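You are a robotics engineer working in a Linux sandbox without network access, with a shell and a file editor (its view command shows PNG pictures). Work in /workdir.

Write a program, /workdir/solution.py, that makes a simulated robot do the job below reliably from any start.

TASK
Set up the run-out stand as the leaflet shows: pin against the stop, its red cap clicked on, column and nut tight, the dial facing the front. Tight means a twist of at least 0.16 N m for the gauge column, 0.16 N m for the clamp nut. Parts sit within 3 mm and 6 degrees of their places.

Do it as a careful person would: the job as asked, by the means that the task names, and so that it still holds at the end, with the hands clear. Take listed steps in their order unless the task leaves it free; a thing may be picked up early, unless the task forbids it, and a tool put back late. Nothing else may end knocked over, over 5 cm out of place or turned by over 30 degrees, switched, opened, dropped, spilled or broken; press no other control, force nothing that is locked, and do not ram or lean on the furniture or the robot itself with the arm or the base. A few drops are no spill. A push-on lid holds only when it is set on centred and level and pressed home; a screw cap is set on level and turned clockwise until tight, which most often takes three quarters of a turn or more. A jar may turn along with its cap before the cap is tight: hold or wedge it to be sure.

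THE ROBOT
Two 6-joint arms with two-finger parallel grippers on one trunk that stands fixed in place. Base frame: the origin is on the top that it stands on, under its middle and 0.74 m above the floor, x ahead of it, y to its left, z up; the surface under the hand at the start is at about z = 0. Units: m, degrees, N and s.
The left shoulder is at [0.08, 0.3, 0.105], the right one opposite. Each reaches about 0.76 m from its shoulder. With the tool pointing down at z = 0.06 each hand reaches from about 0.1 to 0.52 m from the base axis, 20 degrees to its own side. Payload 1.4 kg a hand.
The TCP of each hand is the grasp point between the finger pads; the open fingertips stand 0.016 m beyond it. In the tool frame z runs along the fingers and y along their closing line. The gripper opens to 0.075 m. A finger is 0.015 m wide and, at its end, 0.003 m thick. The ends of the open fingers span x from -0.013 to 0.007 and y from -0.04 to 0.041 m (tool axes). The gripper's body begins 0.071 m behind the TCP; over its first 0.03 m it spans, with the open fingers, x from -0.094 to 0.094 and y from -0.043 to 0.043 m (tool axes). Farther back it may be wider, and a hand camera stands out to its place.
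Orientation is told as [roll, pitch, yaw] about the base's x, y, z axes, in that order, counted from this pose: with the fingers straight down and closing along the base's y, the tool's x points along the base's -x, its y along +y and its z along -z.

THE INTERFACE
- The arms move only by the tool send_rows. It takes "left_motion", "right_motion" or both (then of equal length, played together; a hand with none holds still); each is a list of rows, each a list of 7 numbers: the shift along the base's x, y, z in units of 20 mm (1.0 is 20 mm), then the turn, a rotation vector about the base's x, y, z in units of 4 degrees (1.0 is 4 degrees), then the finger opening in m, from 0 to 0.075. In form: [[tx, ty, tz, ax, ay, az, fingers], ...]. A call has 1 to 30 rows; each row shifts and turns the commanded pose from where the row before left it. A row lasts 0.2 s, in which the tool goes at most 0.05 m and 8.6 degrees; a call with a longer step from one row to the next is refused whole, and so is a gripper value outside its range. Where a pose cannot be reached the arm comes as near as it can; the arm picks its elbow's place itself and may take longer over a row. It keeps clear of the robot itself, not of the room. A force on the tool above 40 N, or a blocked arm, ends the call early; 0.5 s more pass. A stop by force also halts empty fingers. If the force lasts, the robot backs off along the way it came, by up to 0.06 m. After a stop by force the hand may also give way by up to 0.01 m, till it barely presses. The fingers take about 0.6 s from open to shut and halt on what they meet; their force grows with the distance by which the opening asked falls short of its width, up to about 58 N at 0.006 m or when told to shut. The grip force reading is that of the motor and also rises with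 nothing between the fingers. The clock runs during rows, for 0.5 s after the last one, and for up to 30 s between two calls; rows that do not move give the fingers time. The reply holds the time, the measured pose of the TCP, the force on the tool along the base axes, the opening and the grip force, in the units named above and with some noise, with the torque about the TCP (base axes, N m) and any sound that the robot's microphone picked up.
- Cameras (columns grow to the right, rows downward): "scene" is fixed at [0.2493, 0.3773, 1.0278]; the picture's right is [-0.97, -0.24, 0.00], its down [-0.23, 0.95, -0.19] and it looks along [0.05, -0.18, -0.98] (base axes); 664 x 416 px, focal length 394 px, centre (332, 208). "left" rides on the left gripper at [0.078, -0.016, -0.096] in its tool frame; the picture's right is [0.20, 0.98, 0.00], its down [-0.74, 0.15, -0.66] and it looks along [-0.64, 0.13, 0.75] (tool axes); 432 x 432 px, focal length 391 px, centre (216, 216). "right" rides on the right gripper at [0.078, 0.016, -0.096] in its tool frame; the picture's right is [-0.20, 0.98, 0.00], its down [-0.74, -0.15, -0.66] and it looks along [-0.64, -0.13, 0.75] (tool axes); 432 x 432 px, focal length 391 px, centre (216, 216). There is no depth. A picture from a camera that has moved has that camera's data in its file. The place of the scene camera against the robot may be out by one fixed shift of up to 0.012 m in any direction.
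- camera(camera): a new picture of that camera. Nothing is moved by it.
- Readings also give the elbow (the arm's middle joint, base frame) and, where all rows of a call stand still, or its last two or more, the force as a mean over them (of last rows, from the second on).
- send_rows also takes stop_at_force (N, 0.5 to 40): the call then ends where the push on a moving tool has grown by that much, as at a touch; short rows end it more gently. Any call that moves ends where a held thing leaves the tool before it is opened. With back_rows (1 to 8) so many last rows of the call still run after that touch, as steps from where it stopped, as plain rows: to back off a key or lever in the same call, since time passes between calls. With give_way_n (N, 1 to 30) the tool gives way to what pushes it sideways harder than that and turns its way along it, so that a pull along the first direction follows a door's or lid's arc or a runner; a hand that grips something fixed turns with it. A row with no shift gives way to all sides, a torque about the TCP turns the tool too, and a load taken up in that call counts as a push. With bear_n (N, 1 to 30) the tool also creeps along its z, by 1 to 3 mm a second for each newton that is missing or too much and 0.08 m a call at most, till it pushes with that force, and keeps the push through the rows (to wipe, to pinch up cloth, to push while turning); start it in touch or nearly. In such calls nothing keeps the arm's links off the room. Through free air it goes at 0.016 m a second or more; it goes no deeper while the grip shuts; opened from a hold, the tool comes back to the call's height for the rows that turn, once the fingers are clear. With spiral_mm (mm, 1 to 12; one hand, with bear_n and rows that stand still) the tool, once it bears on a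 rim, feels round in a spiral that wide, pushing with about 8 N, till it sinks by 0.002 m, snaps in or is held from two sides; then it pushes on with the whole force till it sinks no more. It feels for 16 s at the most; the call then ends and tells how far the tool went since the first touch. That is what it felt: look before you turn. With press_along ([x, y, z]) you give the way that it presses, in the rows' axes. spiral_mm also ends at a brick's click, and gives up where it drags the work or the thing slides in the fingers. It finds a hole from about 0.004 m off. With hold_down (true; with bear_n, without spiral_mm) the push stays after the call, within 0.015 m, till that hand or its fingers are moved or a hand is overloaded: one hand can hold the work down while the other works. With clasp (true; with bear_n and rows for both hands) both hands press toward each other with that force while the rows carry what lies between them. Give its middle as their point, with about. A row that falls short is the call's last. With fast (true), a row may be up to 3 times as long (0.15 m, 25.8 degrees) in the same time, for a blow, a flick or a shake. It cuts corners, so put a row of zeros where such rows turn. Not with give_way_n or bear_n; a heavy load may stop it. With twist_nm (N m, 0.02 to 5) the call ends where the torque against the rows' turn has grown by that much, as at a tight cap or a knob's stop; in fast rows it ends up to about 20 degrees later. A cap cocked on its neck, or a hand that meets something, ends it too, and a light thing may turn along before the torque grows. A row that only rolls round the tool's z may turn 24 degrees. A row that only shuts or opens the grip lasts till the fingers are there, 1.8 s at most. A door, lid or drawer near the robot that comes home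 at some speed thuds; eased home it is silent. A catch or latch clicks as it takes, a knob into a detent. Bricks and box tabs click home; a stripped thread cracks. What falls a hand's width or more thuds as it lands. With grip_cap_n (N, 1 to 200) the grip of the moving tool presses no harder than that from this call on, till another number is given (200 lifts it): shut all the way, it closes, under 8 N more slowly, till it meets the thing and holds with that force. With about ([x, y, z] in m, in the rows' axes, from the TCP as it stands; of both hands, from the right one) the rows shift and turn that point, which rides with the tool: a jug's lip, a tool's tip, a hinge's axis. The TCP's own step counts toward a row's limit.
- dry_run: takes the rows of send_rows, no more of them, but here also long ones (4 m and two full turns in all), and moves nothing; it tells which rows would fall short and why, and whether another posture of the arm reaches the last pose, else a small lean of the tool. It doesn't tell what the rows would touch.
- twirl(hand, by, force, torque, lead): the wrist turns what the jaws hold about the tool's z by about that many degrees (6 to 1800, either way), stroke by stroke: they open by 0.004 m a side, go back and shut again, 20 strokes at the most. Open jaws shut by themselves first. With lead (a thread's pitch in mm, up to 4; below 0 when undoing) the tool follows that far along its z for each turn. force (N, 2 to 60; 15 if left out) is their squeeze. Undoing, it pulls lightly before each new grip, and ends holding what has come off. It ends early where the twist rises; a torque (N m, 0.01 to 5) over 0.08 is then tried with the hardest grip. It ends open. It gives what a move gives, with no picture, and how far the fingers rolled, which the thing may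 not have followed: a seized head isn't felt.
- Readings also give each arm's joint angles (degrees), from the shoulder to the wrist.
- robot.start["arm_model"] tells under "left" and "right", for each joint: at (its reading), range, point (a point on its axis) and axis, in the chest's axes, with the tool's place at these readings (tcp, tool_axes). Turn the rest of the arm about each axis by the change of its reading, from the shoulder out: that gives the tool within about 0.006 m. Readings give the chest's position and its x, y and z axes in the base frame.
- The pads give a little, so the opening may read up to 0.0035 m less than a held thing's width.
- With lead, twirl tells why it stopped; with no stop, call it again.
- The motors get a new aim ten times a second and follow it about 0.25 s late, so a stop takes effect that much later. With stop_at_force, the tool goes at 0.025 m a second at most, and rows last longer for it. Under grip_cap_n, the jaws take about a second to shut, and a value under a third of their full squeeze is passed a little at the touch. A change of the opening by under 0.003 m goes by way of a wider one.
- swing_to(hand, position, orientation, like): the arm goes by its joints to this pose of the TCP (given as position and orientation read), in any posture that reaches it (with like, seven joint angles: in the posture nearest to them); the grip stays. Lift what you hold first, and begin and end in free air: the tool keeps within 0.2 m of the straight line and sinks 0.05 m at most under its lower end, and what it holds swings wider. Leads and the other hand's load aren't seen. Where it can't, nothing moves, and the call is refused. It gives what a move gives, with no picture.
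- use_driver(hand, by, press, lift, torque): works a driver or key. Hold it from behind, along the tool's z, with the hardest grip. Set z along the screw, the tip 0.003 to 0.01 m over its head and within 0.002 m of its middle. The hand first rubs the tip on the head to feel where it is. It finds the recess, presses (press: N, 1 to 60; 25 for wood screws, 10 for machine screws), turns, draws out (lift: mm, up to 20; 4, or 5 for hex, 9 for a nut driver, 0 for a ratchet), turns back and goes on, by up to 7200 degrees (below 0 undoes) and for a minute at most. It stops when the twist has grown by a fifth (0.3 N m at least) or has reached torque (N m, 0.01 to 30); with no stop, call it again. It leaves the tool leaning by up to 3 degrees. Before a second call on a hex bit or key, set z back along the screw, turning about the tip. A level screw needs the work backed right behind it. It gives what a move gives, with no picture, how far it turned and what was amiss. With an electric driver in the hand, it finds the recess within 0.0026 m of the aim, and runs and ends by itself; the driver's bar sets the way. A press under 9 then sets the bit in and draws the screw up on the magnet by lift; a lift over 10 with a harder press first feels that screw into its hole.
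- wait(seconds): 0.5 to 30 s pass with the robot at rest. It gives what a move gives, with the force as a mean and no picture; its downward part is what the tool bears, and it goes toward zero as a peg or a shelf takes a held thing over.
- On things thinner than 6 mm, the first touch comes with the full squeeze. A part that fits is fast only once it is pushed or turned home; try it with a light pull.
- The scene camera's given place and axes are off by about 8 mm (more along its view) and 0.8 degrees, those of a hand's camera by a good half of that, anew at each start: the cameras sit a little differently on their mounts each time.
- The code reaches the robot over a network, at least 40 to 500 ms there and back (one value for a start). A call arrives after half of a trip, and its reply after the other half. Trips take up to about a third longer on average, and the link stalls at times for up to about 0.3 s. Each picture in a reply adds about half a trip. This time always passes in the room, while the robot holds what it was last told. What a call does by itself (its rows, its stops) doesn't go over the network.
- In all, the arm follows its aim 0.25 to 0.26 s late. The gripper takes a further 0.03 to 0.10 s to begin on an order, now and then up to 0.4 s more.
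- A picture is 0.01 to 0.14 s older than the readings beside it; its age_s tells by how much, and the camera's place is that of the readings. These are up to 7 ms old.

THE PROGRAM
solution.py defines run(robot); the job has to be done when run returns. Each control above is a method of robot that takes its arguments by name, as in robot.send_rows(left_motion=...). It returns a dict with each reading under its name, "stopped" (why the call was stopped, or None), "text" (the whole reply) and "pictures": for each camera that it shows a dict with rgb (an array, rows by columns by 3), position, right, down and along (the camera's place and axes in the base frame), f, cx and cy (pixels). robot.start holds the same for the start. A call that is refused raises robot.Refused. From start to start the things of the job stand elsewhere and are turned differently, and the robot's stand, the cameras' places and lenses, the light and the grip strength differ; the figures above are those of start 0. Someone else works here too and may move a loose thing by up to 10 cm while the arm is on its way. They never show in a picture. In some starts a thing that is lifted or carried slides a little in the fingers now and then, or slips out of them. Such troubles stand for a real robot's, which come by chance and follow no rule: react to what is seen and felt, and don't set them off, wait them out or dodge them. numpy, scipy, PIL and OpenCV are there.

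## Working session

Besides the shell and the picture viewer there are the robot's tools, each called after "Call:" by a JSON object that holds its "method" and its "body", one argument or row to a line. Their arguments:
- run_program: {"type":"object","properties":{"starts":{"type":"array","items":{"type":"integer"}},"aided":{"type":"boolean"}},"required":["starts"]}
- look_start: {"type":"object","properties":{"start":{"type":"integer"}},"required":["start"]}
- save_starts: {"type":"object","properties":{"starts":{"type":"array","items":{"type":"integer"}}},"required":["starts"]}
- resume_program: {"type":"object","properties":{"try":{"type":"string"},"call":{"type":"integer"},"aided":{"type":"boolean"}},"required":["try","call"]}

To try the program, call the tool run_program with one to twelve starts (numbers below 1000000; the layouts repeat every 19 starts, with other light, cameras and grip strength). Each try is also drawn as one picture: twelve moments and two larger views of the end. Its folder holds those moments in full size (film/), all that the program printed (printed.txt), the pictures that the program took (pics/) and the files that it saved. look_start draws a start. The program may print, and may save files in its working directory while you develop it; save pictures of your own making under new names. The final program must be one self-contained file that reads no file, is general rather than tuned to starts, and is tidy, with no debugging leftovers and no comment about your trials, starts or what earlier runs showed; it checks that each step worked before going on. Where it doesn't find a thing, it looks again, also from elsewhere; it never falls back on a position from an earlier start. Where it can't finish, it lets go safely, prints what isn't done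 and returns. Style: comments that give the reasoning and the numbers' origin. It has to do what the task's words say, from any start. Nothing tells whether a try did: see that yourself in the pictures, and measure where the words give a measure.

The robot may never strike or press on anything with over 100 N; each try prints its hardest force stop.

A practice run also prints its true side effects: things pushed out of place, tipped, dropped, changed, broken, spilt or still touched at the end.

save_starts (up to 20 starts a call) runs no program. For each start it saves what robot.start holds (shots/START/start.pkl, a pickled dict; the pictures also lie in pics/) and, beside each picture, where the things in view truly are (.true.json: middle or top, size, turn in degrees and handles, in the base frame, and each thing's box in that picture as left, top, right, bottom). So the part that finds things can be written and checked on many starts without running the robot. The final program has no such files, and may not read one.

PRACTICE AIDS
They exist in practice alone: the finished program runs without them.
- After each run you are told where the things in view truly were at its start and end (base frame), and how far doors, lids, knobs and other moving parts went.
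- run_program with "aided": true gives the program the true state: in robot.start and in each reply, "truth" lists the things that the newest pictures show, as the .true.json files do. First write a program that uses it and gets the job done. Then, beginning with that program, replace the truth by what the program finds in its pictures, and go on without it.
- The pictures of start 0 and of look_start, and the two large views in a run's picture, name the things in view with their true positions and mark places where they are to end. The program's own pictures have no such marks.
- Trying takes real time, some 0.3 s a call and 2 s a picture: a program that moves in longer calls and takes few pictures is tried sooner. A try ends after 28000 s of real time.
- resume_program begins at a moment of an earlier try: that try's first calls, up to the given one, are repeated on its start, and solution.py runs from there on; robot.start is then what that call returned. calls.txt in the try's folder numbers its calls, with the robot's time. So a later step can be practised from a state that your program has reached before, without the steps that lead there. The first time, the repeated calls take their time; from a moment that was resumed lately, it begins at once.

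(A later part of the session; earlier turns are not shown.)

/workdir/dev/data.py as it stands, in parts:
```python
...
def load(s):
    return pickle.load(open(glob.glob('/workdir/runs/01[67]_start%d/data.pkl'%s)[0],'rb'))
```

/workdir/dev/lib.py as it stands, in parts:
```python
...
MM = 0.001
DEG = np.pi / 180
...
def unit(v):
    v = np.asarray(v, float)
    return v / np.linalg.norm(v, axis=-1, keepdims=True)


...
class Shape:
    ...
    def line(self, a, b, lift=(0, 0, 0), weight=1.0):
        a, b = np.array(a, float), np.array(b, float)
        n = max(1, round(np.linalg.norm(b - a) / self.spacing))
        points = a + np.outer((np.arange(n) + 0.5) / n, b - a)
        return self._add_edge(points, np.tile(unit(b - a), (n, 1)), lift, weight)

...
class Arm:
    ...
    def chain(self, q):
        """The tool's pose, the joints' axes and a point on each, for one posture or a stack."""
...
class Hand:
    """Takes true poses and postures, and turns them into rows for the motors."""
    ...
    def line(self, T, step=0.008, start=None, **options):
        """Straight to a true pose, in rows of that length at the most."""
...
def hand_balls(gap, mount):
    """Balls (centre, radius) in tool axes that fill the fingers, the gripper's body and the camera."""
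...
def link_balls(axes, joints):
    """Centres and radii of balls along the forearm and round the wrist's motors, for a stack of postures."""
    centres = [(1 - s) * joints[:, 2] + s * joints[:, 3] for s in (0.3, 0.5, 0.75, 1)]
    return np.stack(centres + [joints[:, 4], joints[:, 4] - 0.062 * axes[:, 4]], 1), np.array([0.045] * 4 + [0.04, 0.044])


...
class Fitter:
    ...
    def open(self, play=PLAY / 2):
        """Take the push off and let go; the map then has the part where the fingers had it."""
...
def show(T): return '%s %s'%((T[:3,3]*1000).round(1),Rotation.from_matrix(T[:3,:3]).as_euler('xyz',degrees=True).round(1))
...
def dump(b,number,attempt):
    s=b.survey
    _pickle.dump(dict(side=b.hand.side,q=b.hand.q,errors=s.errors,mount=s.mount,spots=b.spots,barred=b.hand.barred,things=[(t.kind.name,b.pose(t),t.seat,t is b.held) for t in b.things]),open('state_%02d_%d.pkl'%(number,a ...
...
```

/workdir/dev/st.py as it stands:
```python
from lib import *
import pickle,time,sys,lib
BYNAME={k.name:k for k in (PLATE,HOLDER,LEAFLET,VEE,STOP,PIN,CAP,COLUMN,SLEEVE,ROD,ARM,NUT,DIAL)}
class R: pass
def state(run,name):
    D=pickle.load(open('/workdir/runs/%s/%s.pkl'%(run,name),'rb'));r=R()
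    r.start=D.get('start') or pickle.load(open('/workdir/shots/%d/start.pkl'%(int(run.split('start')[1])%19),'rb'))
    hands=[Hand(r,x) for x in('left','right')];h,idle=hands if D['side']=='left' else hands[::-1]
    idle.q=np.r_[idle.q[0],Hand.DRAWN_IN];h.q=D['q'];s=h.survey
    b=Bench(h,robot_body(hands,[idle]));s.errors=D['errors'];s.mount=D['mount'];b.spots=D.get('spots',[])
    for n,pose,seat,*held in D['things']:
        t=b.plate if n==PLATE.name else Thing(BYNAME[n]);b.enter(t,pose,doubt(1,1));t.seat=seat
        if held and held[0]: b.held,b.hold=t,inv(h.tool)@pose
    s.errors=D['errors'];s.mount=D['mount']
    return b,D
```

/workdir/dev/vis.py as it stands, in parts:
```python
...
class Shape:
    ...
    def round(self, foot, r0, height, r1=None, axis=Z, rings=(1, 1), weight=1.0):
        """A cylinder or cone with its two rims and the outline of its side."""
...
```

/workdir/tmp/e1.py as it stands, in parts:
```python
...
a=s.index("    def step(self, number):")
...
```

View /workdir/tmp/k.png

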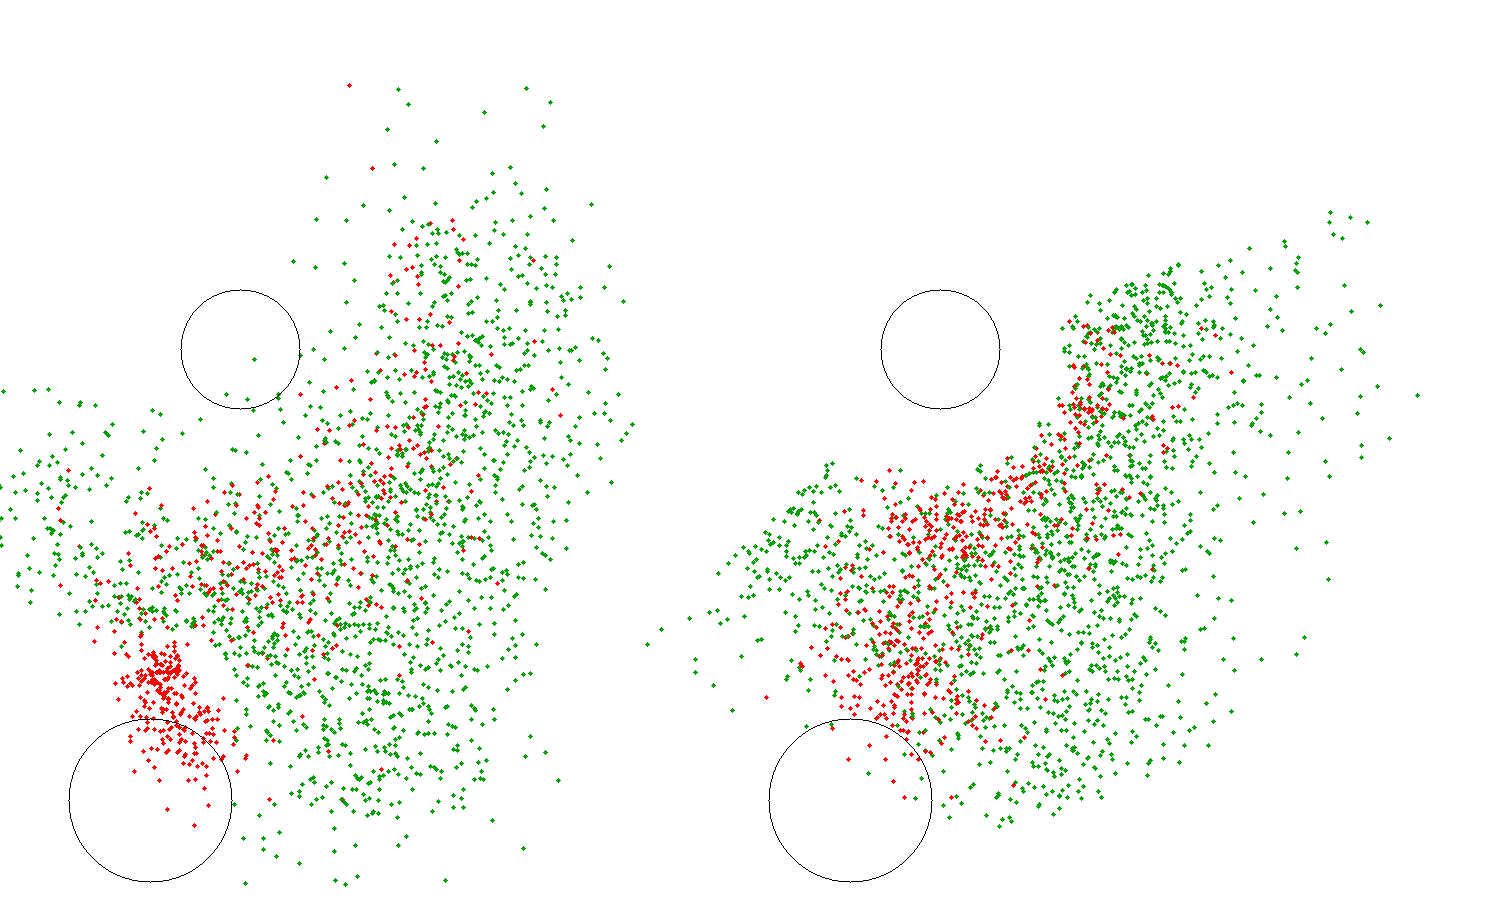

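```bash
cd /workdir; cat > dev/t31.py <<'E'
from st import *
r=R();r.start=pickle.load(open('/workdir/shots/0/start.pkl','rb'))
H={s:Hand(r,s) for s in('left','right')}
S=pickle.load(open('keepS.pkl','rb'))
def seg(P,a,b):
    d=b-a;t=np.clip(((P-a[:,None])*d[:,None]).sum(2)/(d*d).sum(1)[:,None],0,1)
    return np.linalg.norm(P-a[:,None]-t[...,None]*d[:,None],axis=2)
def feats(h,Q,gap):
    T,ax,j=h.arm.chain(Q);B=hand_balls(gap,h.survey.mount);P=B[:,:3]@T[:,:3,:3].transpose(0,2,1)+T[:,None,:3,3];rad=B[:,3]
    L,lr=link_balls(ax,j);n=len(Q);o=np.zeros((n,3));f=o+h.arm.foot
    cam=slice(-4,None);fing=B[:,2]>-0.058;body=~fing;body[-4:]=False
    out={}
    for nm,(PP,rr) in dict(fing=(P[:,fing],rad[fing]),body=(P[:,body],rad[body]),cam=(P[:,-4:],rad[-4:]),link=(L,lr)).items():
        out[nm+'-mast']=(seg(PP,o,o+Z)-rr).min(1)
        if nm!='link':
            out[nm+'-foot']=(seg(PP,f,f+0.105*Z)-rr).min(1)
            out[nm+'-upper']=(seg(PP,j[:,1],j[:,2])-rr).min(1)
            blk=np.maximum(abs(PP-f[:,None]-[0,0,.011])-[.038,.101,.011],0)
            out[nm+'-base']=(np.linalg.norm(blk,axis=2)-rr).min(1)
    out['cam-fore']=(seg(P[:,-4:],j[:,2],j[:,3])-rad[-4:]).min(1)
    out['link-upper']=(seg(L[:,-2:],j[:,1],j[:,2])-lr[-2:]).min(1)
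    return out
if __name__=='__main__':
  Fb=[];Ff=[];info=[]
  for s in S:
    side,gap,Q,rows=s[:4]
    F=feats(H[side],Q,gap);keys=list(F);M=np.array([F[k] for k in keys]).T
    if rows: Fb.append(M[rows[0]-1]);Ff+=list(M[:max(0,rows[0]-2)]);info.append((side,gap,Q[rows[0]-1],s[4]))
    else: Ff+=list(M)
  Fb=np.array(Fb)/MM;Ff=np.array(Ff)/MM
  lo=np.percentile(Ff,0.03,axis=0)
  for i,k in enumerate(keys): print('%-11s free min %.0f  0.03%% %.0f  0.3%% %.0f | blocked within 0/5/10/20 of it: %s'%(k,Ff[:,i].min(),lo[i],np.percentile(Ff[:,i],0.3),[(Fb[:,i]<lo[i]+d).sum() for d in(0,5,10,20)]))
  ex=(Fb-lo).min(1);print(len(Fb),np.histogram(ex,[-99,0,5,10,15,20,30,50,999])[0])
  pickle.dump((keys,Fb,Ff,info),open('keepF.pkl','wb'))
E
cd tmp; python ../dev/t31.py
```

```text
fing-mast   free min -5  0.03% 14  0.3% 32 | blocked within 0/5/10/20 of it: [np.int64(51), np.int64(69), np.int64(97), np.int64(147)]
fing-foot   free min 41  0.03% 46  0.3% 57 | blocked within 0/5/10/20 of it: [np.int64(0), np.int64(5), np.int64(21), np.int64(59)]
fing-upper  free min 24  0.03% 29  0.3% 41 | blocked within 0/5/10/20 of it: [np.int64(1), np.int64(7), np.int64(23), np.int64(67)]
fing-base   free min -4  0.03% 0  0.3% 11 | blocked within 0/5/10/20 of it: [np.int64(5), np.int64(13), np.int64(22), np.int64(49)]
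body-mast   free min -11  0.03% -1  0.3% 17 | blocked within 0/5/10/20 of it: [np.int64(106), np.int64(139), np.int64(166), np.int64(224)]
body-foot   free min 41  0.03% 45  0.3% 54 | blocked within 0/5/10/20 of it: [np.int64(2), np.int64(7), np.int64(19), np.int64(55)]
body-upper  free min 22  0.03% 28  0.3% 37 | blocked within 0/5/10/20 of it: [np.int64(5), np.int64(11), np.int64(18), np.int64(64)]
body-base   free min 4  0.03% 14  0.3% 34 | blocked within 0/5/10/20 of it: [np.int64(0), np.int64(1), np.int64(1), np.int64(6)]
cam-mast    free min -13  0.03% 15  0.3% 35 | blocked within 0/5/10/20 of it: [np.int64(2), np.int64(3), np.int64(4), np.int64(4)]
cam-foot    free min 46  0.03% 48  0.3% 55 | blocked within 0/5/10/20 of it: [np.int64(6), np.int64(21), np.int64(50), np.int64(124)]
cam-upper   free min 24  0.03% 29  0.3% 35 | blocked within 0/5/10/20 of it: [np.int64(16), np.int64(44), np.int64(110), np.int64(158)]
cam-base    free min -4  0.03% 9  0.3% 38 | blocked within 0/5/10/20 of it: [np.int64(0), np.int64(0), np.int64(0), np.int64(6)]
link-mast   free min -38  0.03% -26  0.3% -4 | blocked within 0/5/10/20 of it: [np.int64(69), np.int64(102), np.int64(148), np.int64(244)]
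cam-fore    free min 67  0.03% 74  0.3% 87 | blocked within 0/5/10/20 of it: [np.int64(0), np.int64(0), np.int64(0), np.int64(3)]
link-upper  free min 42  0.03% 59  0.3% 77 | blocked within 0/5/10/20 of it: [np.int64(0), np.int64(0), np.int64(1), np.int64(2)]
757 [194 108 123  95  78  95  63   1]
```

```bash
cd /workdir; ls runs/028_start0 runs/028_start0/film; python -c "
import cv2,glob
f=sorted(glob.glob('runs/028_start0/film/*'));print(cv2.imread(f[3]).shape)"
```

```text
runs/028_start0:
calls.txt
film
film.png
keep.pkl
pics
printed.txt
solution.py

runs/028_start0/film:
00_0s.png
01_17s.png
02_37s.png
03_53s.png
04_73s.png
05_89s.png
06_110s.png
07_129s.png
08_159s.png
09_187s.png
10_230s.png
11_258s.png
(400, 640, 3)
```

View /workdir/runs/025_start7/film.png

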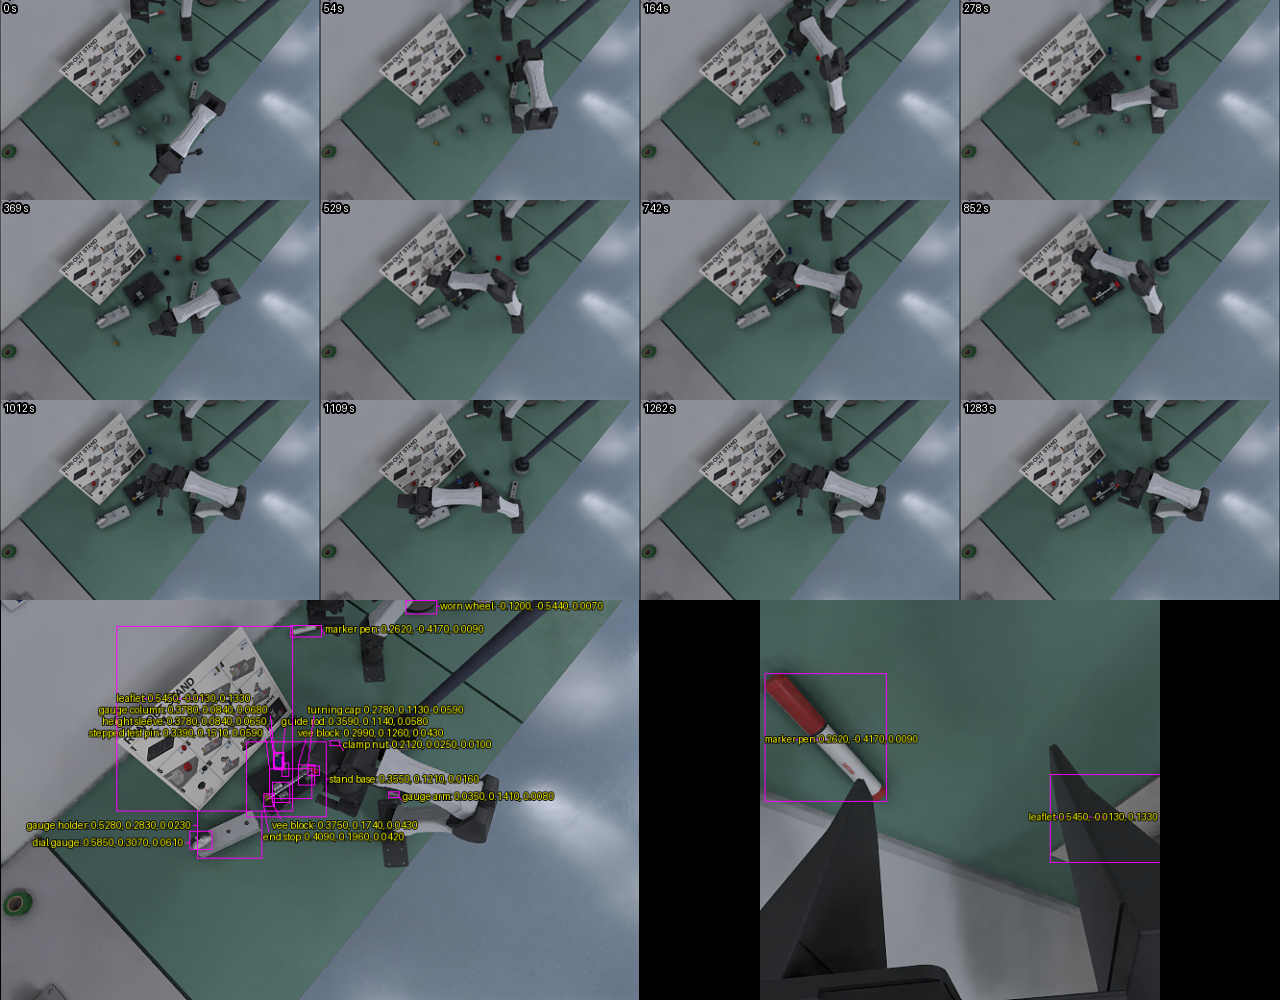

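```bash
cd /workdir; cat > dev/t32.py <<'E'
from t31 import *
im=np.full((900,1600,3),255,np.uint8)
def px(p,k): return [(int(300+p[0]*2000),int(600-p[1]*2000)),(int(1000+p[1]*2000),int(850-p[2]*2000))][k]
n=0
for s in S:
    side,gap,Q,rows=s[:4]
    if side!='left': continue
    h=H[side];F=feats(h,Q,gap);T,ax,j=h.arm.chain(Q)
    k=rows[0]-1 if rows else 30
    for i in range(min(k+1,30)):
        if np.linalg.norm(j[i,4,:2])<0.13:
            for kk in (0,1): cv2.circle(im,px(j[i,4],kk),2 if i==k else 1,(0,0,255) if i==k else (0,160,0),-1)
    if F['link-mast'][:k].min(initial=1)<-0.015 and n<12:
        n+=1;print(rows,s[4],(F['link-mast']/MM).round().astype(int),j[-1,4].round(3),(Q[-1]/DEG).round())
cv2.circle(im,px([0,0],0),50,(0,0,0));cv2.line(im,px([0,0,0],1),px([0,0,.4],1),(0,0,0))
cv2.imwrite('k.png',im)
E
cd tmp; python ../dev/t32.py
```

```text
[12, 13, 14, 15, 16, 17, 18, 19, 20, 21, 22, 23, 24, 25, 26, 27, 28, 29, 30] 0.014 [206 187 165 140 114  88  62  36  10 -15 -38 -23   0  22  43  63  80  93 106 119 130 141 151 159 165 170 174 177 180 180] [-0.17  0.16  0.15] [-149.    7.  117.   51.  -36.   59.]
[12, 13, 14, 15, 16, 17, 18, 19, 20, 21, 22, 23, 24, 25, 26, 27, 28, 29] 0.013 [207 189 167 142 117  92  67  41  17  -8 -31 -30  -9  13  34  54  73  86  98 110 121 131 141 149 157 162 166 169 171 172] [-0.18  0.14  0.23] [-146.   -0.  105.   57.  -38.   37.]
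[14, 15, 16, 17, 18, 19, 20, 21, 22, 23, 24, 25, 26, 27, 28] 0.007 [209 193 176 156 135 114  92  71  50  29   9 -10 -28 -36 -21  -5  11  26  40  53  65  73  81  89  95 101 105 109 111 112] [-0.11  0.11  0.18] [-132.    5.  113.   70.  -22.  -97.]
[18, 19, 20, 21, 22, 23, 24] 0.006 [212 198 185 169 152 135 118 101  85  68  53  38  24  11  -1 -10 -15 -16 -12  -5   2   9  16  23  28  33  37  40  42  43] [-0.05  0.1   0.21] [-118.    0.  111.   92.  -23.  -61.]
[11, 12, 13, 14, 15, 16, 17, 18, 19, 20, 21, 22, 23, 24, 25, 26, 27, 28] 0.009 [205 184 162 135 108  80  51  23  -4 -29 -24  -2  17  39  60  81  97 112 126 140 151 161 169 177 184 189 193 196 198 199] [-0.22  0.17  0.16] [-154.   23.   97.   87.  -59.  -70.]
[14, 15, 16, 17, 18, 19, 20, 21, 22, 23, 24, 25, 26, 27, 28] 0.009 [209 192 174 155 133 111  88  66  44  22   2 -18 -31 -22  -5   8  21  34  47  60  72  83  93 100 106 112 116 119 121 122] [-0.15  0.09  0.2 ] [-134.   12.   99.   81.  -35.  -77.]
[14, 15, 16, 17, 18, 19, 20, 21, 22, 23, 24, 25, 26, 27, 28, 29, 30] 0.012 [209 192 174 152 130 108  86  64  43  22   2 -16 -26 -20  -5  11  26  41  55  68  79  88  97 105 112 118 122 126 129 130] [-0.12  0.13  0.2 ] [-136.    4.  109.   83.   -3.   68.]
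[16, 17, 18, 19, 20, 21, 22, 23, 24, 25, 26, 27, 28] 0.011 [211 197 182 164 145 126 107  89  70  52  35  17   1 -15 -28 -32 -22 -10   2  14  25  35  44  52  60  66  70  73  75  75] [-0.08  0.09  0.27] [-124.   -3.  100.   83.    0.  -28.]
[14, 15, 16, 17, 18, 19, 20, 21, 22, 23, 24, 25, 26, 27, 28] 0.012 [209 192 174 152 130 108  86  64  43  22   2 -16 -26 -20  -5  11  27  41  56  69  81  92 100 107 113 118 123 126 128 129] [-0.12  0.13  0.19] [-136.   -1.  115.   66.    0.   27.]
[19, 20, 21, 22, 23, 24, 25, 26, 27, 28] 0.007 [211 197 183 165 146 128 109  91  73  55  37  20   3 -13 -28 -36 -27 -15  -2  10  21  31  41  49  56  60  64  66  68  69] [-0.08  0.08  0.34] [-123.   -1.   81.   99.  -11.   54.]
[13, 14, 15, 16, 17, 18, 19, 20, 21, 22, 23, 24, 25, 26, 27, 28, 29, 30] 0.012 [209 192 175 153 131 109  87  64  42  20  -1 -22 -35 -22  -3  15  30  41  52  64  75  86  95 104 112 118 122 125 127 127] [-0.15  0.09  0.26] [-135.    6.   92.   79.    7.   66.]
[16, 17, 18, 19, 20, 21, 22, 23, 24, 25, 26, 27, 28] 0.005 [210 195 179 159 139 119 100  81  62  43  26   9  -5 -16 -18 -11  -1  11  23  35  46  56  65  73  80  86  91  95  98  99] [-0.09  0.11  0.26] [-128.   -7.  104.   82.    2.  -13.]Traceback (most recent call last):
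  File "/workdir/tmp/../dev/t32.py", line 15, in <module>
    cv2.circle(im,px([0,0],0),50,(0,0,0));cv2.line(im,px([0,0,0],1),px([0,0,.4],1),(0,0,0))
                  ~~^^^^^^^^^
  File "/workdir/tmp/../dev/t32.py", line 3, in px
    def px(p,k): return [(int(300+p[0]*2000),int(600-p[1]*2000)),(int(1000+p[1]*2000),int(850-p[2]*2000))][k]
                                                                                              ~^^^
IndexError: list index out of range
```

View /workdir/tmp/k.png

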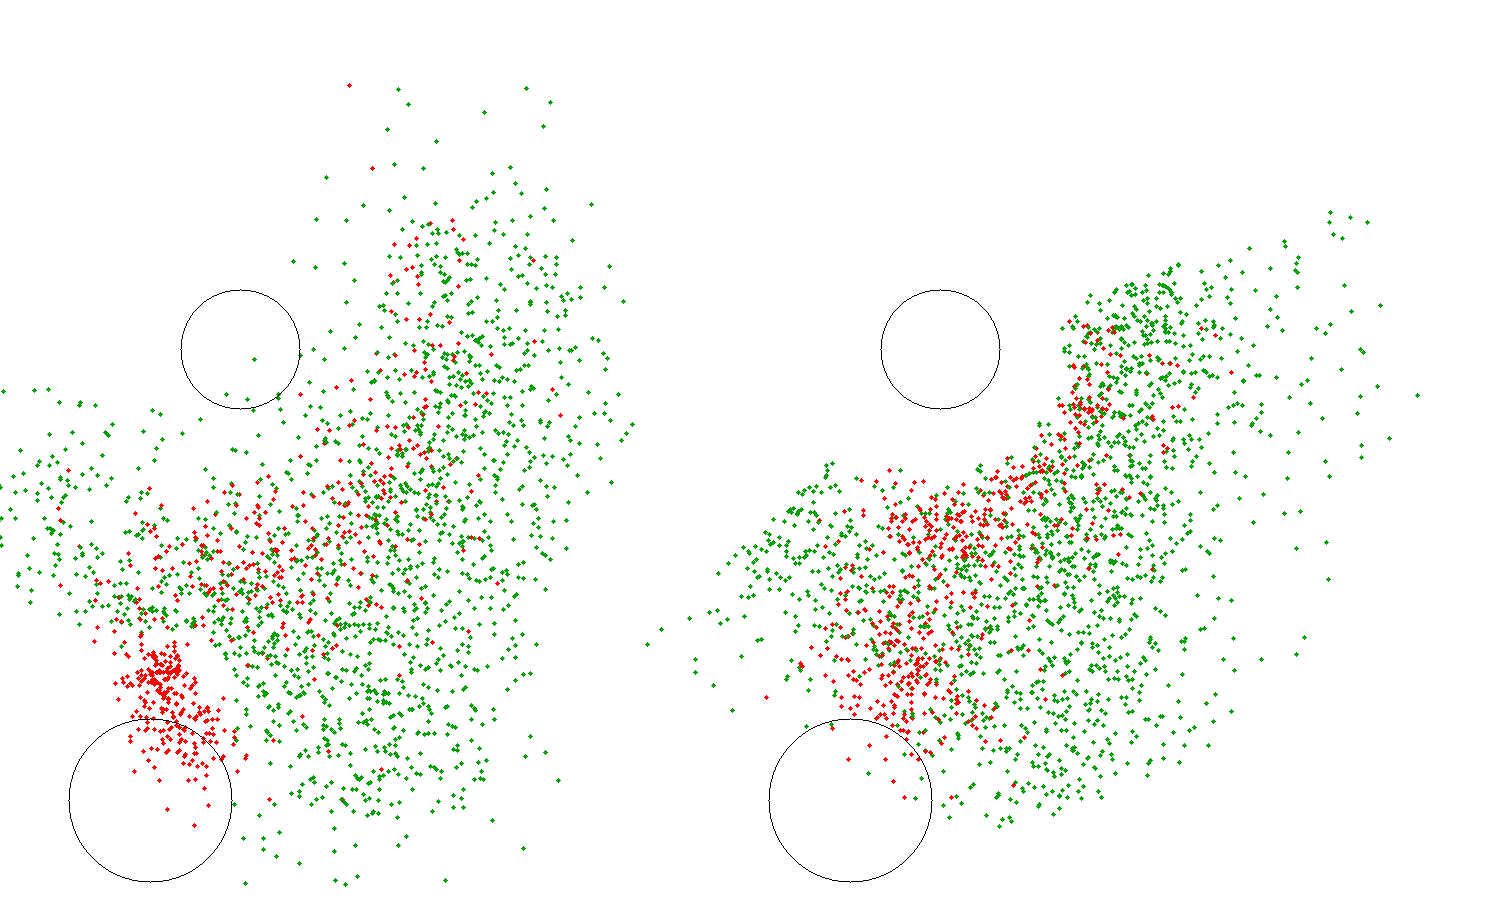

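```bash
cd /workdir; cat > dev/t32.py <<'E'
from t31 import *
from scipy.optimize import minimize
# samples: boundary-blocked, and free ones
Qs=[];Y_=[];G=[];Sd=[]
for s in S:
    side,gap,Q,rows=s[:4]
    k=rows[0]-1 if rows else 30
    for i in ([k] if rows else [])+[i for i in range(k-1-bool(rows)*0,8,-2)]:
        if i==k-1 and rows: continue
        Qs.append(Q[i]);Y_.append(i==k);G.append(gap);Sd.append(side)
Qs,Y_,G,Sd=map(np.array,(Qs,Y_,G,Sd));print(len(Qs),Y_.sum())
P=np.zeros((len(Qs),len(hand_balls(.02,H['left'].survey.mount))+6,3));RAD=np.zeros(P.shape[:2]);J=np.zeros((len(Qs),6,3));TT=np.zeros((len(Qs),4,4));AX=J.copy()
for side in H:
  for gap in set(G):
    m=(Sd==side)&(G==gap);h=H[side];T,ax,j=h.arm.chain(Qs[m]);B=hand_balls(gap,h.survey.mount)
    L,lr=link_balls(ax,j);P[m]=np.concatenate([B[:,:3]@T[:,:3,:3].transpose(0,2,1)+T[:,None,:3,3],L],1);RAD[m]=np.r_[B[:,3],lr];J[m]=j;TT[m]=T;AX[m]=ax
m=Sd=='right';P[m,:,1]*=-1;J[m,:,1]*=-1
pickle.dump((Qs,Y_,G,Sd,P,RAD,J,TT,AX,B),open('keepP.pkl','wb'))
near=(np.linalg.norm(P[...,:2],axis=2)-RAD).min(1)<0.08
F=feats(H['left'],Qs[:1],.02)
for x0 in (-.06,-.04,-.03,-.02,-.01,0,.01):
  for lean in (-.1,0,.1):
    d=(np.hypot(P[near,:,0]-x0-lean*P[near,:,2],P[near,:,1])-RAD[near])
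    out=[]
    for nm,sl in (('hand',slice(0,-6)),('all',slice(None))):
        e=d[:,sl].min(1)/MM;y=Y_[near];t=np.percentile(e[~y],0.5)
        out.append('%s thr %.0f expl %d med %.0f'%(nm,t,(e[y]<t+8).sum(),np.median(e[y])))
    print(x0,lean,out,y.sum())
E
cd tmp; python ../dev/t32.py
```

```text
24677 757
-0.06 -0.1 ['hand thr 37 expl 69 med 63', 'all thr 26 expl 118 med 46'] 460
-0.06 0 ['hand thr 29 expl 115 med 51', 'all thr 17 expl 212 med 28'] 460
-0.06 0.1 ['hand thr 24 expl 176 med 40', 'all thr 5 expl 264 med 9'] 460
-0.04 -0.1 ['hand thr 29 expl 133 med 48', 'all thr 20 expl 217 med 29'] 460
-0.04 0 ['hand thr 24 expl 194 med 37', 'all thr 9 expl 269 med 11'] 460
-0.04 0.1 ['hand thr 18 expl 216 med 29', 'all thr -6 expl 271 med -4'] 460
-0.03 -0.1 ['hand thr 27 expl 177 med 41', 'all thr 16 expl 260 med 20'] 460
-0.03 0 ['hand thr 22 expl 221 med 32', 'all thr 5 expl 294 med 5'] 460
-0.03 0.1 ['hand thr 15 expl 224 med 24', 'all thr -11 expl 267 med -7'] 460
-0.02 -0.1 ['hand thr 24 expl 209 med 35', 'all thr 12 expl 287 med 12'] 460
-0.02 0 ['hand thr 19 expl 230 med 26', 'all thr 1 expl 300 med -1'] 460
-0.02 0.1 ['hand thr 9 expl 213 med 21', 'all thr -17 expl 229 med -9'] 460
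-0.01 -0.1 ['hand thr 22 expl 235 med 29', 'all thr 9 expl 314 med 5'] 460
-0.01 0 ['hand thr 14 expl 228 med 22', 'all thr -6 expl 291 med -7'] 460
-0.01 0.1 ['hand thr 2 expl 181 med 19', 'all thr -22 expl 157 med -6'] 460
0 -0.1 ['hand thr 19 expl 243 med 24', 'all thr 4 expl 316 med -1'] 460
0 0 ['hand thr 8 expl 216 med 19', 'all thr -11 expl 276 med -8'] 460
0 0.1 ['hand thr -4 expl 155 med 19', 'all thr -25 expl 102 med -2'] 460
0.01 -0.1 ['hand thr 14 expl 239 med 20', 'all thr 0 expl 313 med -5'] 460
0.01 0 ['hand thr 2 expl 189 med 19', 'all thr -18 expl 220 med -8'] 460
0.01 0.1 ['hand thr -6 expl 147 med 20', 'all thr -29 expl 55 med 3'] 460
```

```bash
cd /workdir; cat > dev/t33.py <<'E'
from t31 import *
from scipy.optimize import minimize
Qs,Y_,G,Sd,P,RAD,J,TT,AX,B=pickle.load(open('keepP.pkl','rb'))
far=(np.linalg.norm(P[...,:2],axis=2)-RAD).min(1)>0.06
Qs,Y_,P,RAD,J=Qs[far],Y_[far],P[far,:-6],RAD[far,:-6],J[far];print(len(Y_),Y_.sum())
foot=np.array([.06,.3,0]);n=len(P)
u=unit(J[:,2]-J[:,1]);lf=unit(np.cross(Z,(J[:,1]-foot)*[1,1,0]));fr=np.cross(lf,u)
rel=P-J[:,1,None];U=np.stack([(rel*a[:,None]).sum(2) for a in(fr,lf,u)],2)   # upper-arm frame
ah=np.cross(lf,Z);rel=P-foot;V=np.stack([(rel*ah[:,None]).sum(2),(rel*lf[:,None]).sum(2),rel[...,2]],2)  # turret frame
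W=P-foot
def box(P,c,h):
    d=abs(P-c)-abs(h);return np.linalg.norm(np.maximum(d,0),axis=2)+np.minimum(d.max(2),0)
grp=np.where(B[:,2]>-0.058,0,1);grp[-4:]=2;grp[-4]=3
keep=np.minimum(np.linalg.norm(V[...,:2],axis=2)-RAD,box(U,[0,0,.13],np.array([0,0,.13]))-RAD).min(1)<0.13
U,V,W,RAD,Y_,Qs=U[keep],V[keep],W[keep],RAD[keep],Y_[keep],Qs[keep];print(len(Y_),Y_.sum())
def parts(p):
    p=p*MM;r=RAD+np.r_[0,p[:3]][grp]
    return np.stack([(box(U,[p[3],0,.13],np.array([0,p[4],.13]))-p[5]-r).min(1),(box(V,[p[6],0,0],np.array([0,0,p[7]]))-p[8]-r).min(1),(box(W,[0,0,0],np.array([.038,.101,.022]))-p[9]-r).min(1)],1)/MM
def loss(p):
    d=parts(p).min(1)
    return (np.logaddexp(0,np.where(Y_,d,-d)/2.5)*np.where(Y_,4,1)).sum()
p=np.array([0,0,0,0,0,35,0,105,52,8.])
print(loss(p))
res=minimize(loss,p,method='Powell',options=dict(xtol=.3,ftol=1e-3,maxfev=700));p=res.x;print(res.fun,p.round(1))
D=parts(p);d=D.min(1)
print('blocked',np.histogram(d[Y_],[-99,-10,-5,0,5,10,15,20,40,999])[0],np.bincount(D[Y_].argmin(1)))
print('free',np.histogram(d[~Y_],[-99,-10,-5,0,5,10,15,20,40,999])[0])
for q,e in zip(Qs[Y_&(d>12)],D[Y_&(d>12)]): print((q/DEG).round(),e.round())
E
cd tmp; time python ../dev/t33.py
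```

```text
20648 356
18154 356
6269.114958405298
4882.587553393412 [  1.1  -9.3  -8.8  17.7  -3.8  28.1  -8.  122.2  51.5  17.1]
blocked [41 28 84 77 70 23 29  4  0] [245  13  98]
free [ 123  204  369  695 1050 1458 1481 5592 6826]
[-72.  -0. 117.  93.   8. -66.] [49. 66. 16.]
[-80. -27. 123.  82.  -0. -35.] [28. 45. 18.]
[-123.  -33.  126.   86.    0.   58.] [16. 31. 19.]
[-81. -32. 126.  83.   1. -21.] [17. 24. 15.]
[-81. -32. 126.  89.  -4. -67.] [13. 28. 18.]
[-111.  -26.  124.   87.  -23.  -57.] [18. 32. 13.]
[-53. -31. 126.  83.   0. -44.] [13. 29. 15.]
[-77. -62. 149.  53.   4. -45.] [21. 28. 18.]
[-120.  -10.  122.   80.  -15.   26.] [22. 41. 13.]
[-86. -25. 123.  81.  -5. -25.] [34. 37. 17.]
[-64. -24. 123.  83.   4. -46.] [28. 45. 19.]
[-81. -15. 118.  87.  16.  70.] [27. 44. 19.]
[-73. -22. 123.  86.   2.  46.] [20. 37. 15.]
[-77. -19. 120.  86.  -1. -58.] [34. 51. 21.]
[-71. -16. 121.  87.   8. -54.] [40. 57. 22.]
[-100.  -30.  126.   84.   -5.   40.] [18. 35. 17.]
[-93. -30. 125.  83.   4.  56.] [17. 34. 14.]
[-59. -28. 125.  87.  27.  71.] [14. 29. 17.]
[-63.  -9. 119.  90.   1.  40.] [24. 37. 15.]
[ 91. -34. 126.  83.   3.  45.] [19. 35. 18.]
[111. -31. 125.  83.  -0. -55.] [15. 31. 16.]
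[-80. -31. 125.  84.  -1. -48.] [12. 28. 17.]
[-110.  -29.  124.   89.  -17.  -75.] [19. 36. 16.]
[-88. -43. 129.  78.   0. -41.] [18. 33. 21.]
[-77.   4. 111.  99.  -5. -39.] [27. 41. 22.]
[-116.  -33.  127.   84.   -1.   68.] [25. 41. 20.]
[-58. -25. 124.  85.   0. -51.] [15. 32. 16.]
[-81.  -9. 116.  87.   3. -15.] [28. 57. 18.]
[-86. -26. 123.  82.  -0. -21.] [29. 34. 19.]
[-101.  -32.  126.   84.   -1.   50.] [16. 32. 16.]
[-86. -32. 126.  84.  -1. -34.] [16. 33. 16.]
[-136.  -13.  127.   87.  -28.   38.] [17. 32. 22.]
[-58. -39. 128.  82.   3. -34.] [12. 28. 18.]
[-76. -30. 125.  83.  -7. -49.] [19. 36. 15.]
[-114.  -32.  126.   82.   -5.   44.] [22. 39. 20.]
[-79. -31. 126.  84.  -0. -69.] [26. 43. 19.]
[-85. -37. 127.  87.   4.  73.] [14. 29. 18.]
[-81. -22. 122.  92. -23. -44.] [20. 33. 16.]
[-84. -32. 126.  83.   2.  45.] [21. 37. 16.]
[-145.  -28.  127.   85.  -23.  -35.] [17. 13. 17.]
[-118.  -34.  126.   82.   -2.   35.] [19. 22. 18.]
[-81. -26. 123.  87.  10.  67.] [19. 35. 17.]
[-68. -47. 149.  46.  23. -29.] [31. 41. 15.]
[-86. -23. 122.  82.   2.  34.] [21. 29. 17.]
[-103.  -33.  126.   87.   -1.   88.] [17. 33. 21.]
[-76. -16. 121.  88.  -2. -51.] [30. 48. 15.]
[ 74. -22. 122.  89. -17. -72.] [20. 36. 17.]
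[ 83. -21. 134.  42.  29.  21.] [58. 64. 12.]
[ 50.  -1. 116.  93. -14.   6.] [15. 32. 17.]
real	6m43.124s
user	5m23.355s
sys	1m16.569s
```

```bash
cd /workdir; cat > dev/t33.py <<'E'
from t31 import *
Qs,Y_,G,Sd,P,RAD,J,TT,AX,B=pickle.load(open('keepP.pkl','rb'))
far=(np.linalg.norm(P[...,:2],axis=2)-RAD).min(1)>0.06
Qs,Y_,P,RAD,J=Qs[far],Y_[far],P[far,:-6],RAD[far,:-6],J[far]
foot=np.array([.06,.3,0])
u=unit(J[:,2]-J[:,1]);lf=unit(np.cross(Z,(J[:,1]-foot)*[1,1,0]));fr=np.cross(lf,u)
rel=P-J[:,1,None];U=np.stack([(rel*a[:,None]).sum(2) for a in(fr,lf,u)],2)
W=P-foot
grp=np.where(B[:,2]>-0.058,0,1);grp[-4:]=2
# pictures: ball surfaces nearest to the foot, in (|y| or radial, z)
im=np.full((900,1600,3),255,np.uint8)
dU=np.hypot(np.hypot(U[...,0]-.01,U[...,1]),np.maximum(0,np.maximum(-U[...,2],U[...,2]-.264)))-RAD
dF=np.hypot(np.linalg.norm(W[...,:2],axis=2),np.maximum(0,W[...,2]-.105))-RAD
hull=ConvexHull(np.r_[[(x,y,z) for x in(-.038,.038) for y in(-.101,.101) for z in(0,.022)],[(.036*np.cos(a),.036*np.sin(a),.07) for a in np.arange(0,6.28,.5)]]).equations
dB=(W@hull[:,:3].T+hull[:,3]).max(2)-RAD
for k in (0,1):
 for i in np.argsort(Y_):
    if k==0:
        if dU[i].min()<0.05 and Y_[i]: continue
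        b=dB[i].argmin()
        if dB[i,b]>.05: continue
        p=W[i,b];c=(0,0,255) if Y_[i] else (0,160,0)
        if abs(p[0])<.045: cv2.circle(im,(int(20+(abs(p[1])-RAD[i,b]*.6)*4000),int(880-(p[2]-RAD[i,b]*.8)*4000)),2,c,-1)
    else:
        if dB[i].min()<0.02 and Y_[i]: continue
        b=dU[i].argmin()
        if dU[i,b]>.08: continue
        p=U[i,b];c=[(0,0,255),(255,0,255),(255,0,0)][grp[b]] if Y_[i] else (0,160,0)
        cv2.circle(im,(int(900+dU[i,b]*8000),int(600-p[2]*2500)),2+Y_[i],c,-1)
for x in range(0,90,10): cv2.line(im,(900+8*x,0),(900+8*x,900),(200,200,200))
for x in range(0,200,20): cv2.line(im,(20+4*x,0),(20+4*x,900),(200,200,200));cv2.line(im,(0,880-4*x),(800,880-4*x),(200,200,200))
cv2.line(im,(900,600),(1600,600),(0,0,0))
cv2.imwrite('k.png',im)
E
cd tmp; time python ../dev/t33.py
```

```text
real	0m18.120s
user	0m3.386s
sys	0m14.454s
```

View /workdir/tmp/k.png

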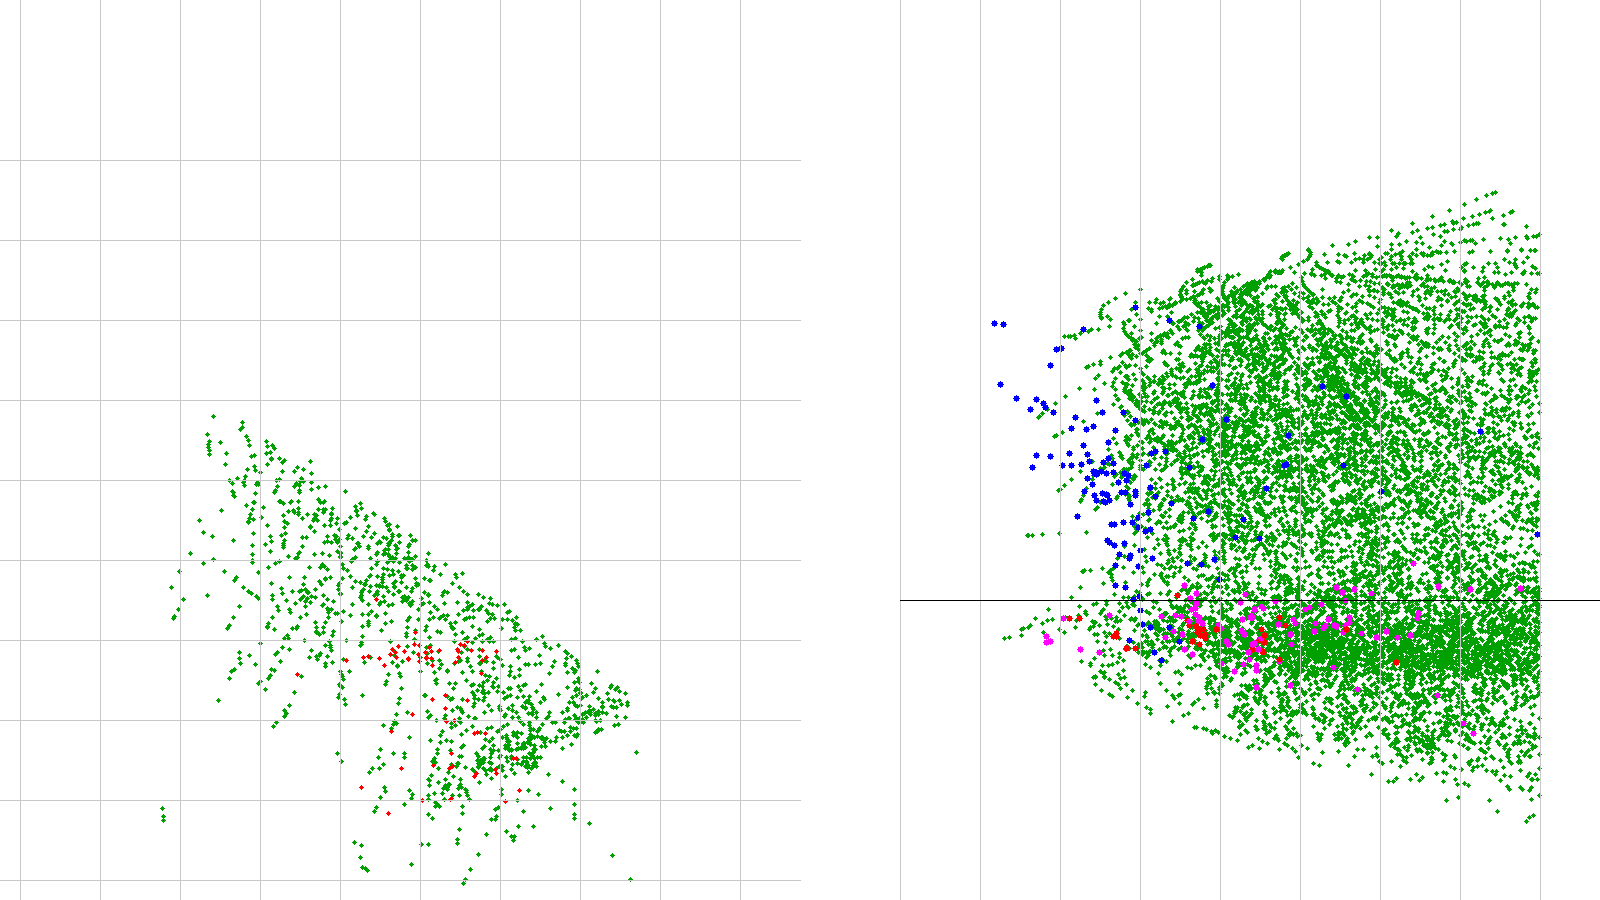

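```bash
cd /workdir; cat > dev/t34.py <<'E'
from t31 import *
Qs,Y_,G,Sd,P,RAD,J,TT,AX,B=pickle.load(open('keepP.pkl','rb'))
P=P.astype(np.float32)
low=(P[:,:-6,2]-RAD[:,:-6]);b=low.argmin(1);tip=P[np.arange(len(P)),b];z=low.min(1)
im=np.full((900,1600,3),255,np.uint8)
for k,(z0,z1) in enumerate([(-1,0.0),(0.0,0.01),(0.01,0.025)]):
  for i in np.argsort(Y_):
    if z0<z[i]<=z1: cv2.circle(im,(int(150+530*k+tip[i,0]*1500),int(750-tip[i,1]*1500)),2+Y_[i],(0,0,255) if Y_[i] else (0,160,0),-1)
  cv2.circle(im,(150+530*k,750),80,(0,0,0));cv2.rectangle(im,(150+530*k+33,750-601),(150+530*k+147,750-298),(0,0,0))
cv2.imwrite('k.png',im)
h=H['left']
for q in ([-80,-27,123,82,0,-35],[-77,4,111,99,-5,-39],[-72,0,117,93,8,-66],[-71,-16,121,87,8,-54]): print(show(h.arm.chain(np.array(q)*DEG)[0]))
E
cd tmp; time python ../dev/t34.py
```

```text
[ 56.6 174.3  72.4] [-178.9    1.6  135. ]
[ 70.6 196.5  80.2] [153.7 -22.9 145.9]
[ 35.  173.5  61.6] [ 154.6  -18.3 -179.7]
[ 42.9 170.5  70.2] [174.8 -13.4 164.5]
real	0m2.288s
user	0m1.565s
sys	0m0.634s
```

View /workdir/tmp/k.png

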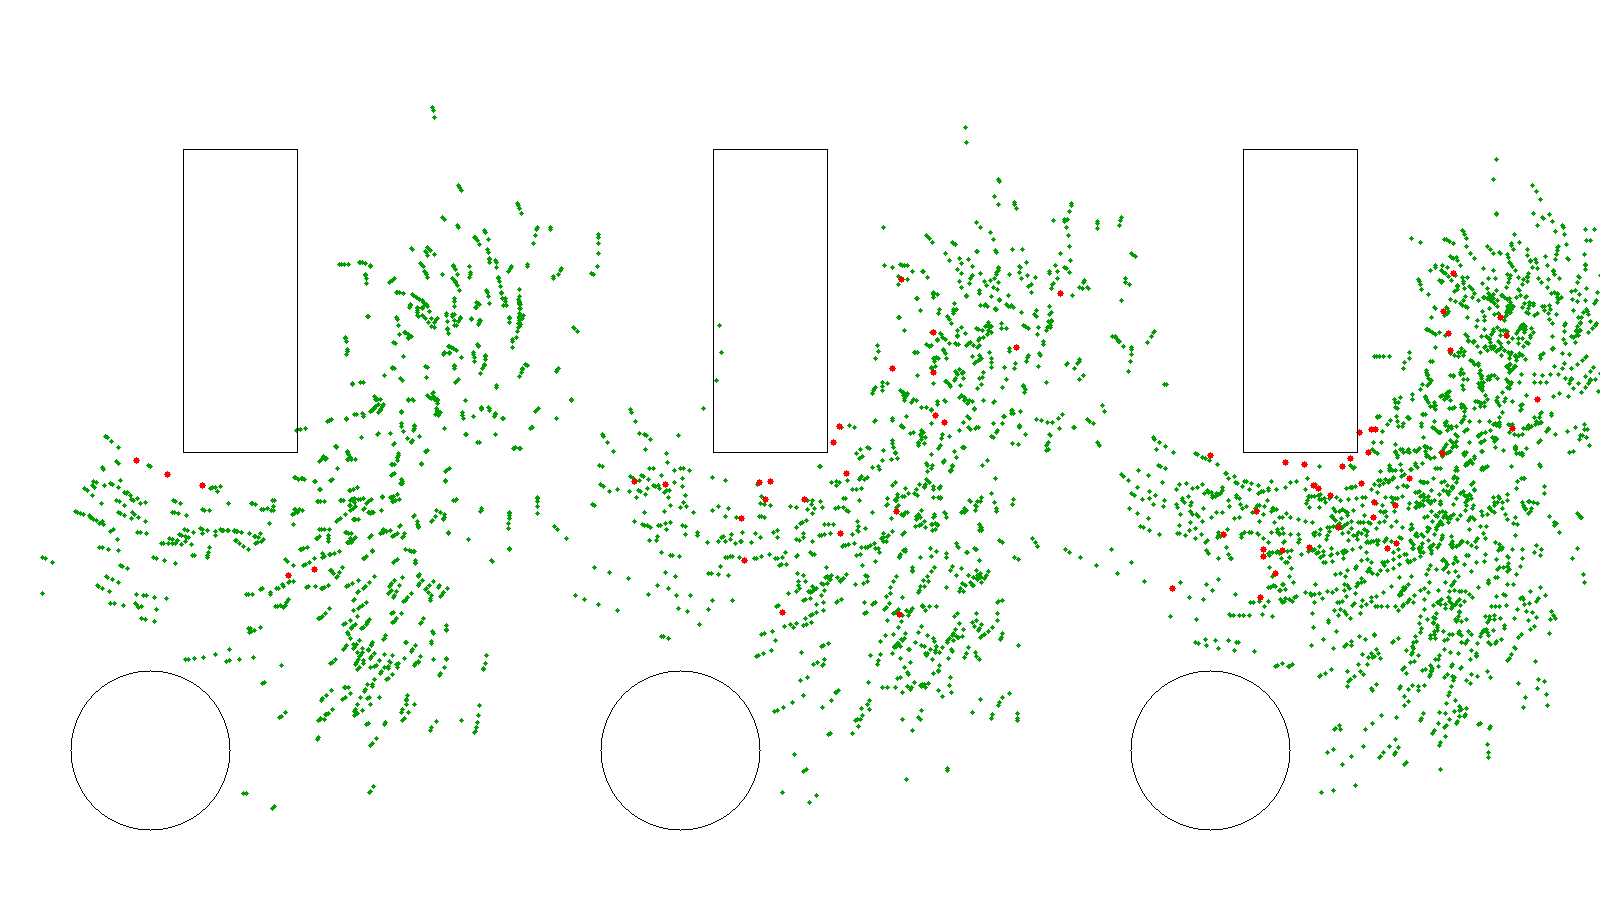

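```bash
cd /workdir; cat > dev/t34.py <<'E'
from t31 import *
Qs,Y_,G,Sd,P,RAD,J,TT,AX,B=pickle.load(open('keepP.pkl','rb'))
foot=np.array([.06,.3,0]);P=P[:,:-6];RAD=RAD[:,:-6]
u=unit(J[:,2]-J[:,1]);rel=P[:,-4]-J[:,1];t=(rel*u).sum(1).clip(0,.264)
cam=np.linalg.norm(rel-t[:,None]*u,axis=1)
W=(P-foot).astype(np.float32)
near=((np.linalg.norm(np.maximum(abs(W-[0,0,.03])-[.038,.101,.03],0),axis=2)-RAD).min(1)<0.025)&((np.linalg.norm(P[...,:2],axis=2)-RAD).min(1)>0.05)&(cam>0.06)
W,RAD,Y_,G,Qs,TT=W[near],RAD[near],Y_[near],G[near],Qs[near],TT[near];print(len(W),Y_.sum())
im=np.full((900,1600,3),255,np.uint8)
for i in np.argsort(Y_):
    d=np.linalg.norm(np.maximum(abs(W[i]-[0,0,.02])-[.03,.09,.02],0),axis=1)-RAD[i];b=d.argmin();p=W[i,b];c=(0,0,255) if Y_[i] else (0,160,0)
    cv2.circle(im,(int(400+p[0]*4000),int(100-p[1]*4000)),2+Y_[i],c,-1)
    if p[1]<-.07: cv2.circle(im,(int(1200+p[0]*4000),int(400-p[2]*4000)),2+Y_[i],c,-1)
    if abs(p[0])<.03: cv2.circle(im,(int(800-p[1]*4000),int(880-p[2]*4000)),2+Y_[i],c,-1)
cv2.rectangle(im,(400-152,0),(400+152,504),(0,0,0));cv2.rectangle(im,(1200-152,400),(1200+152,312),(0,0,0));cv2.rectangle(im,(800,880),(1204,792),(0,0,0))
cv2.imwrite('k.png',im)
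E
cd tmp; time python ../dev/t34.py
```

```text
2844 233
real	0m3.125s
user	0m1.920s
sys	0m1.402s
```

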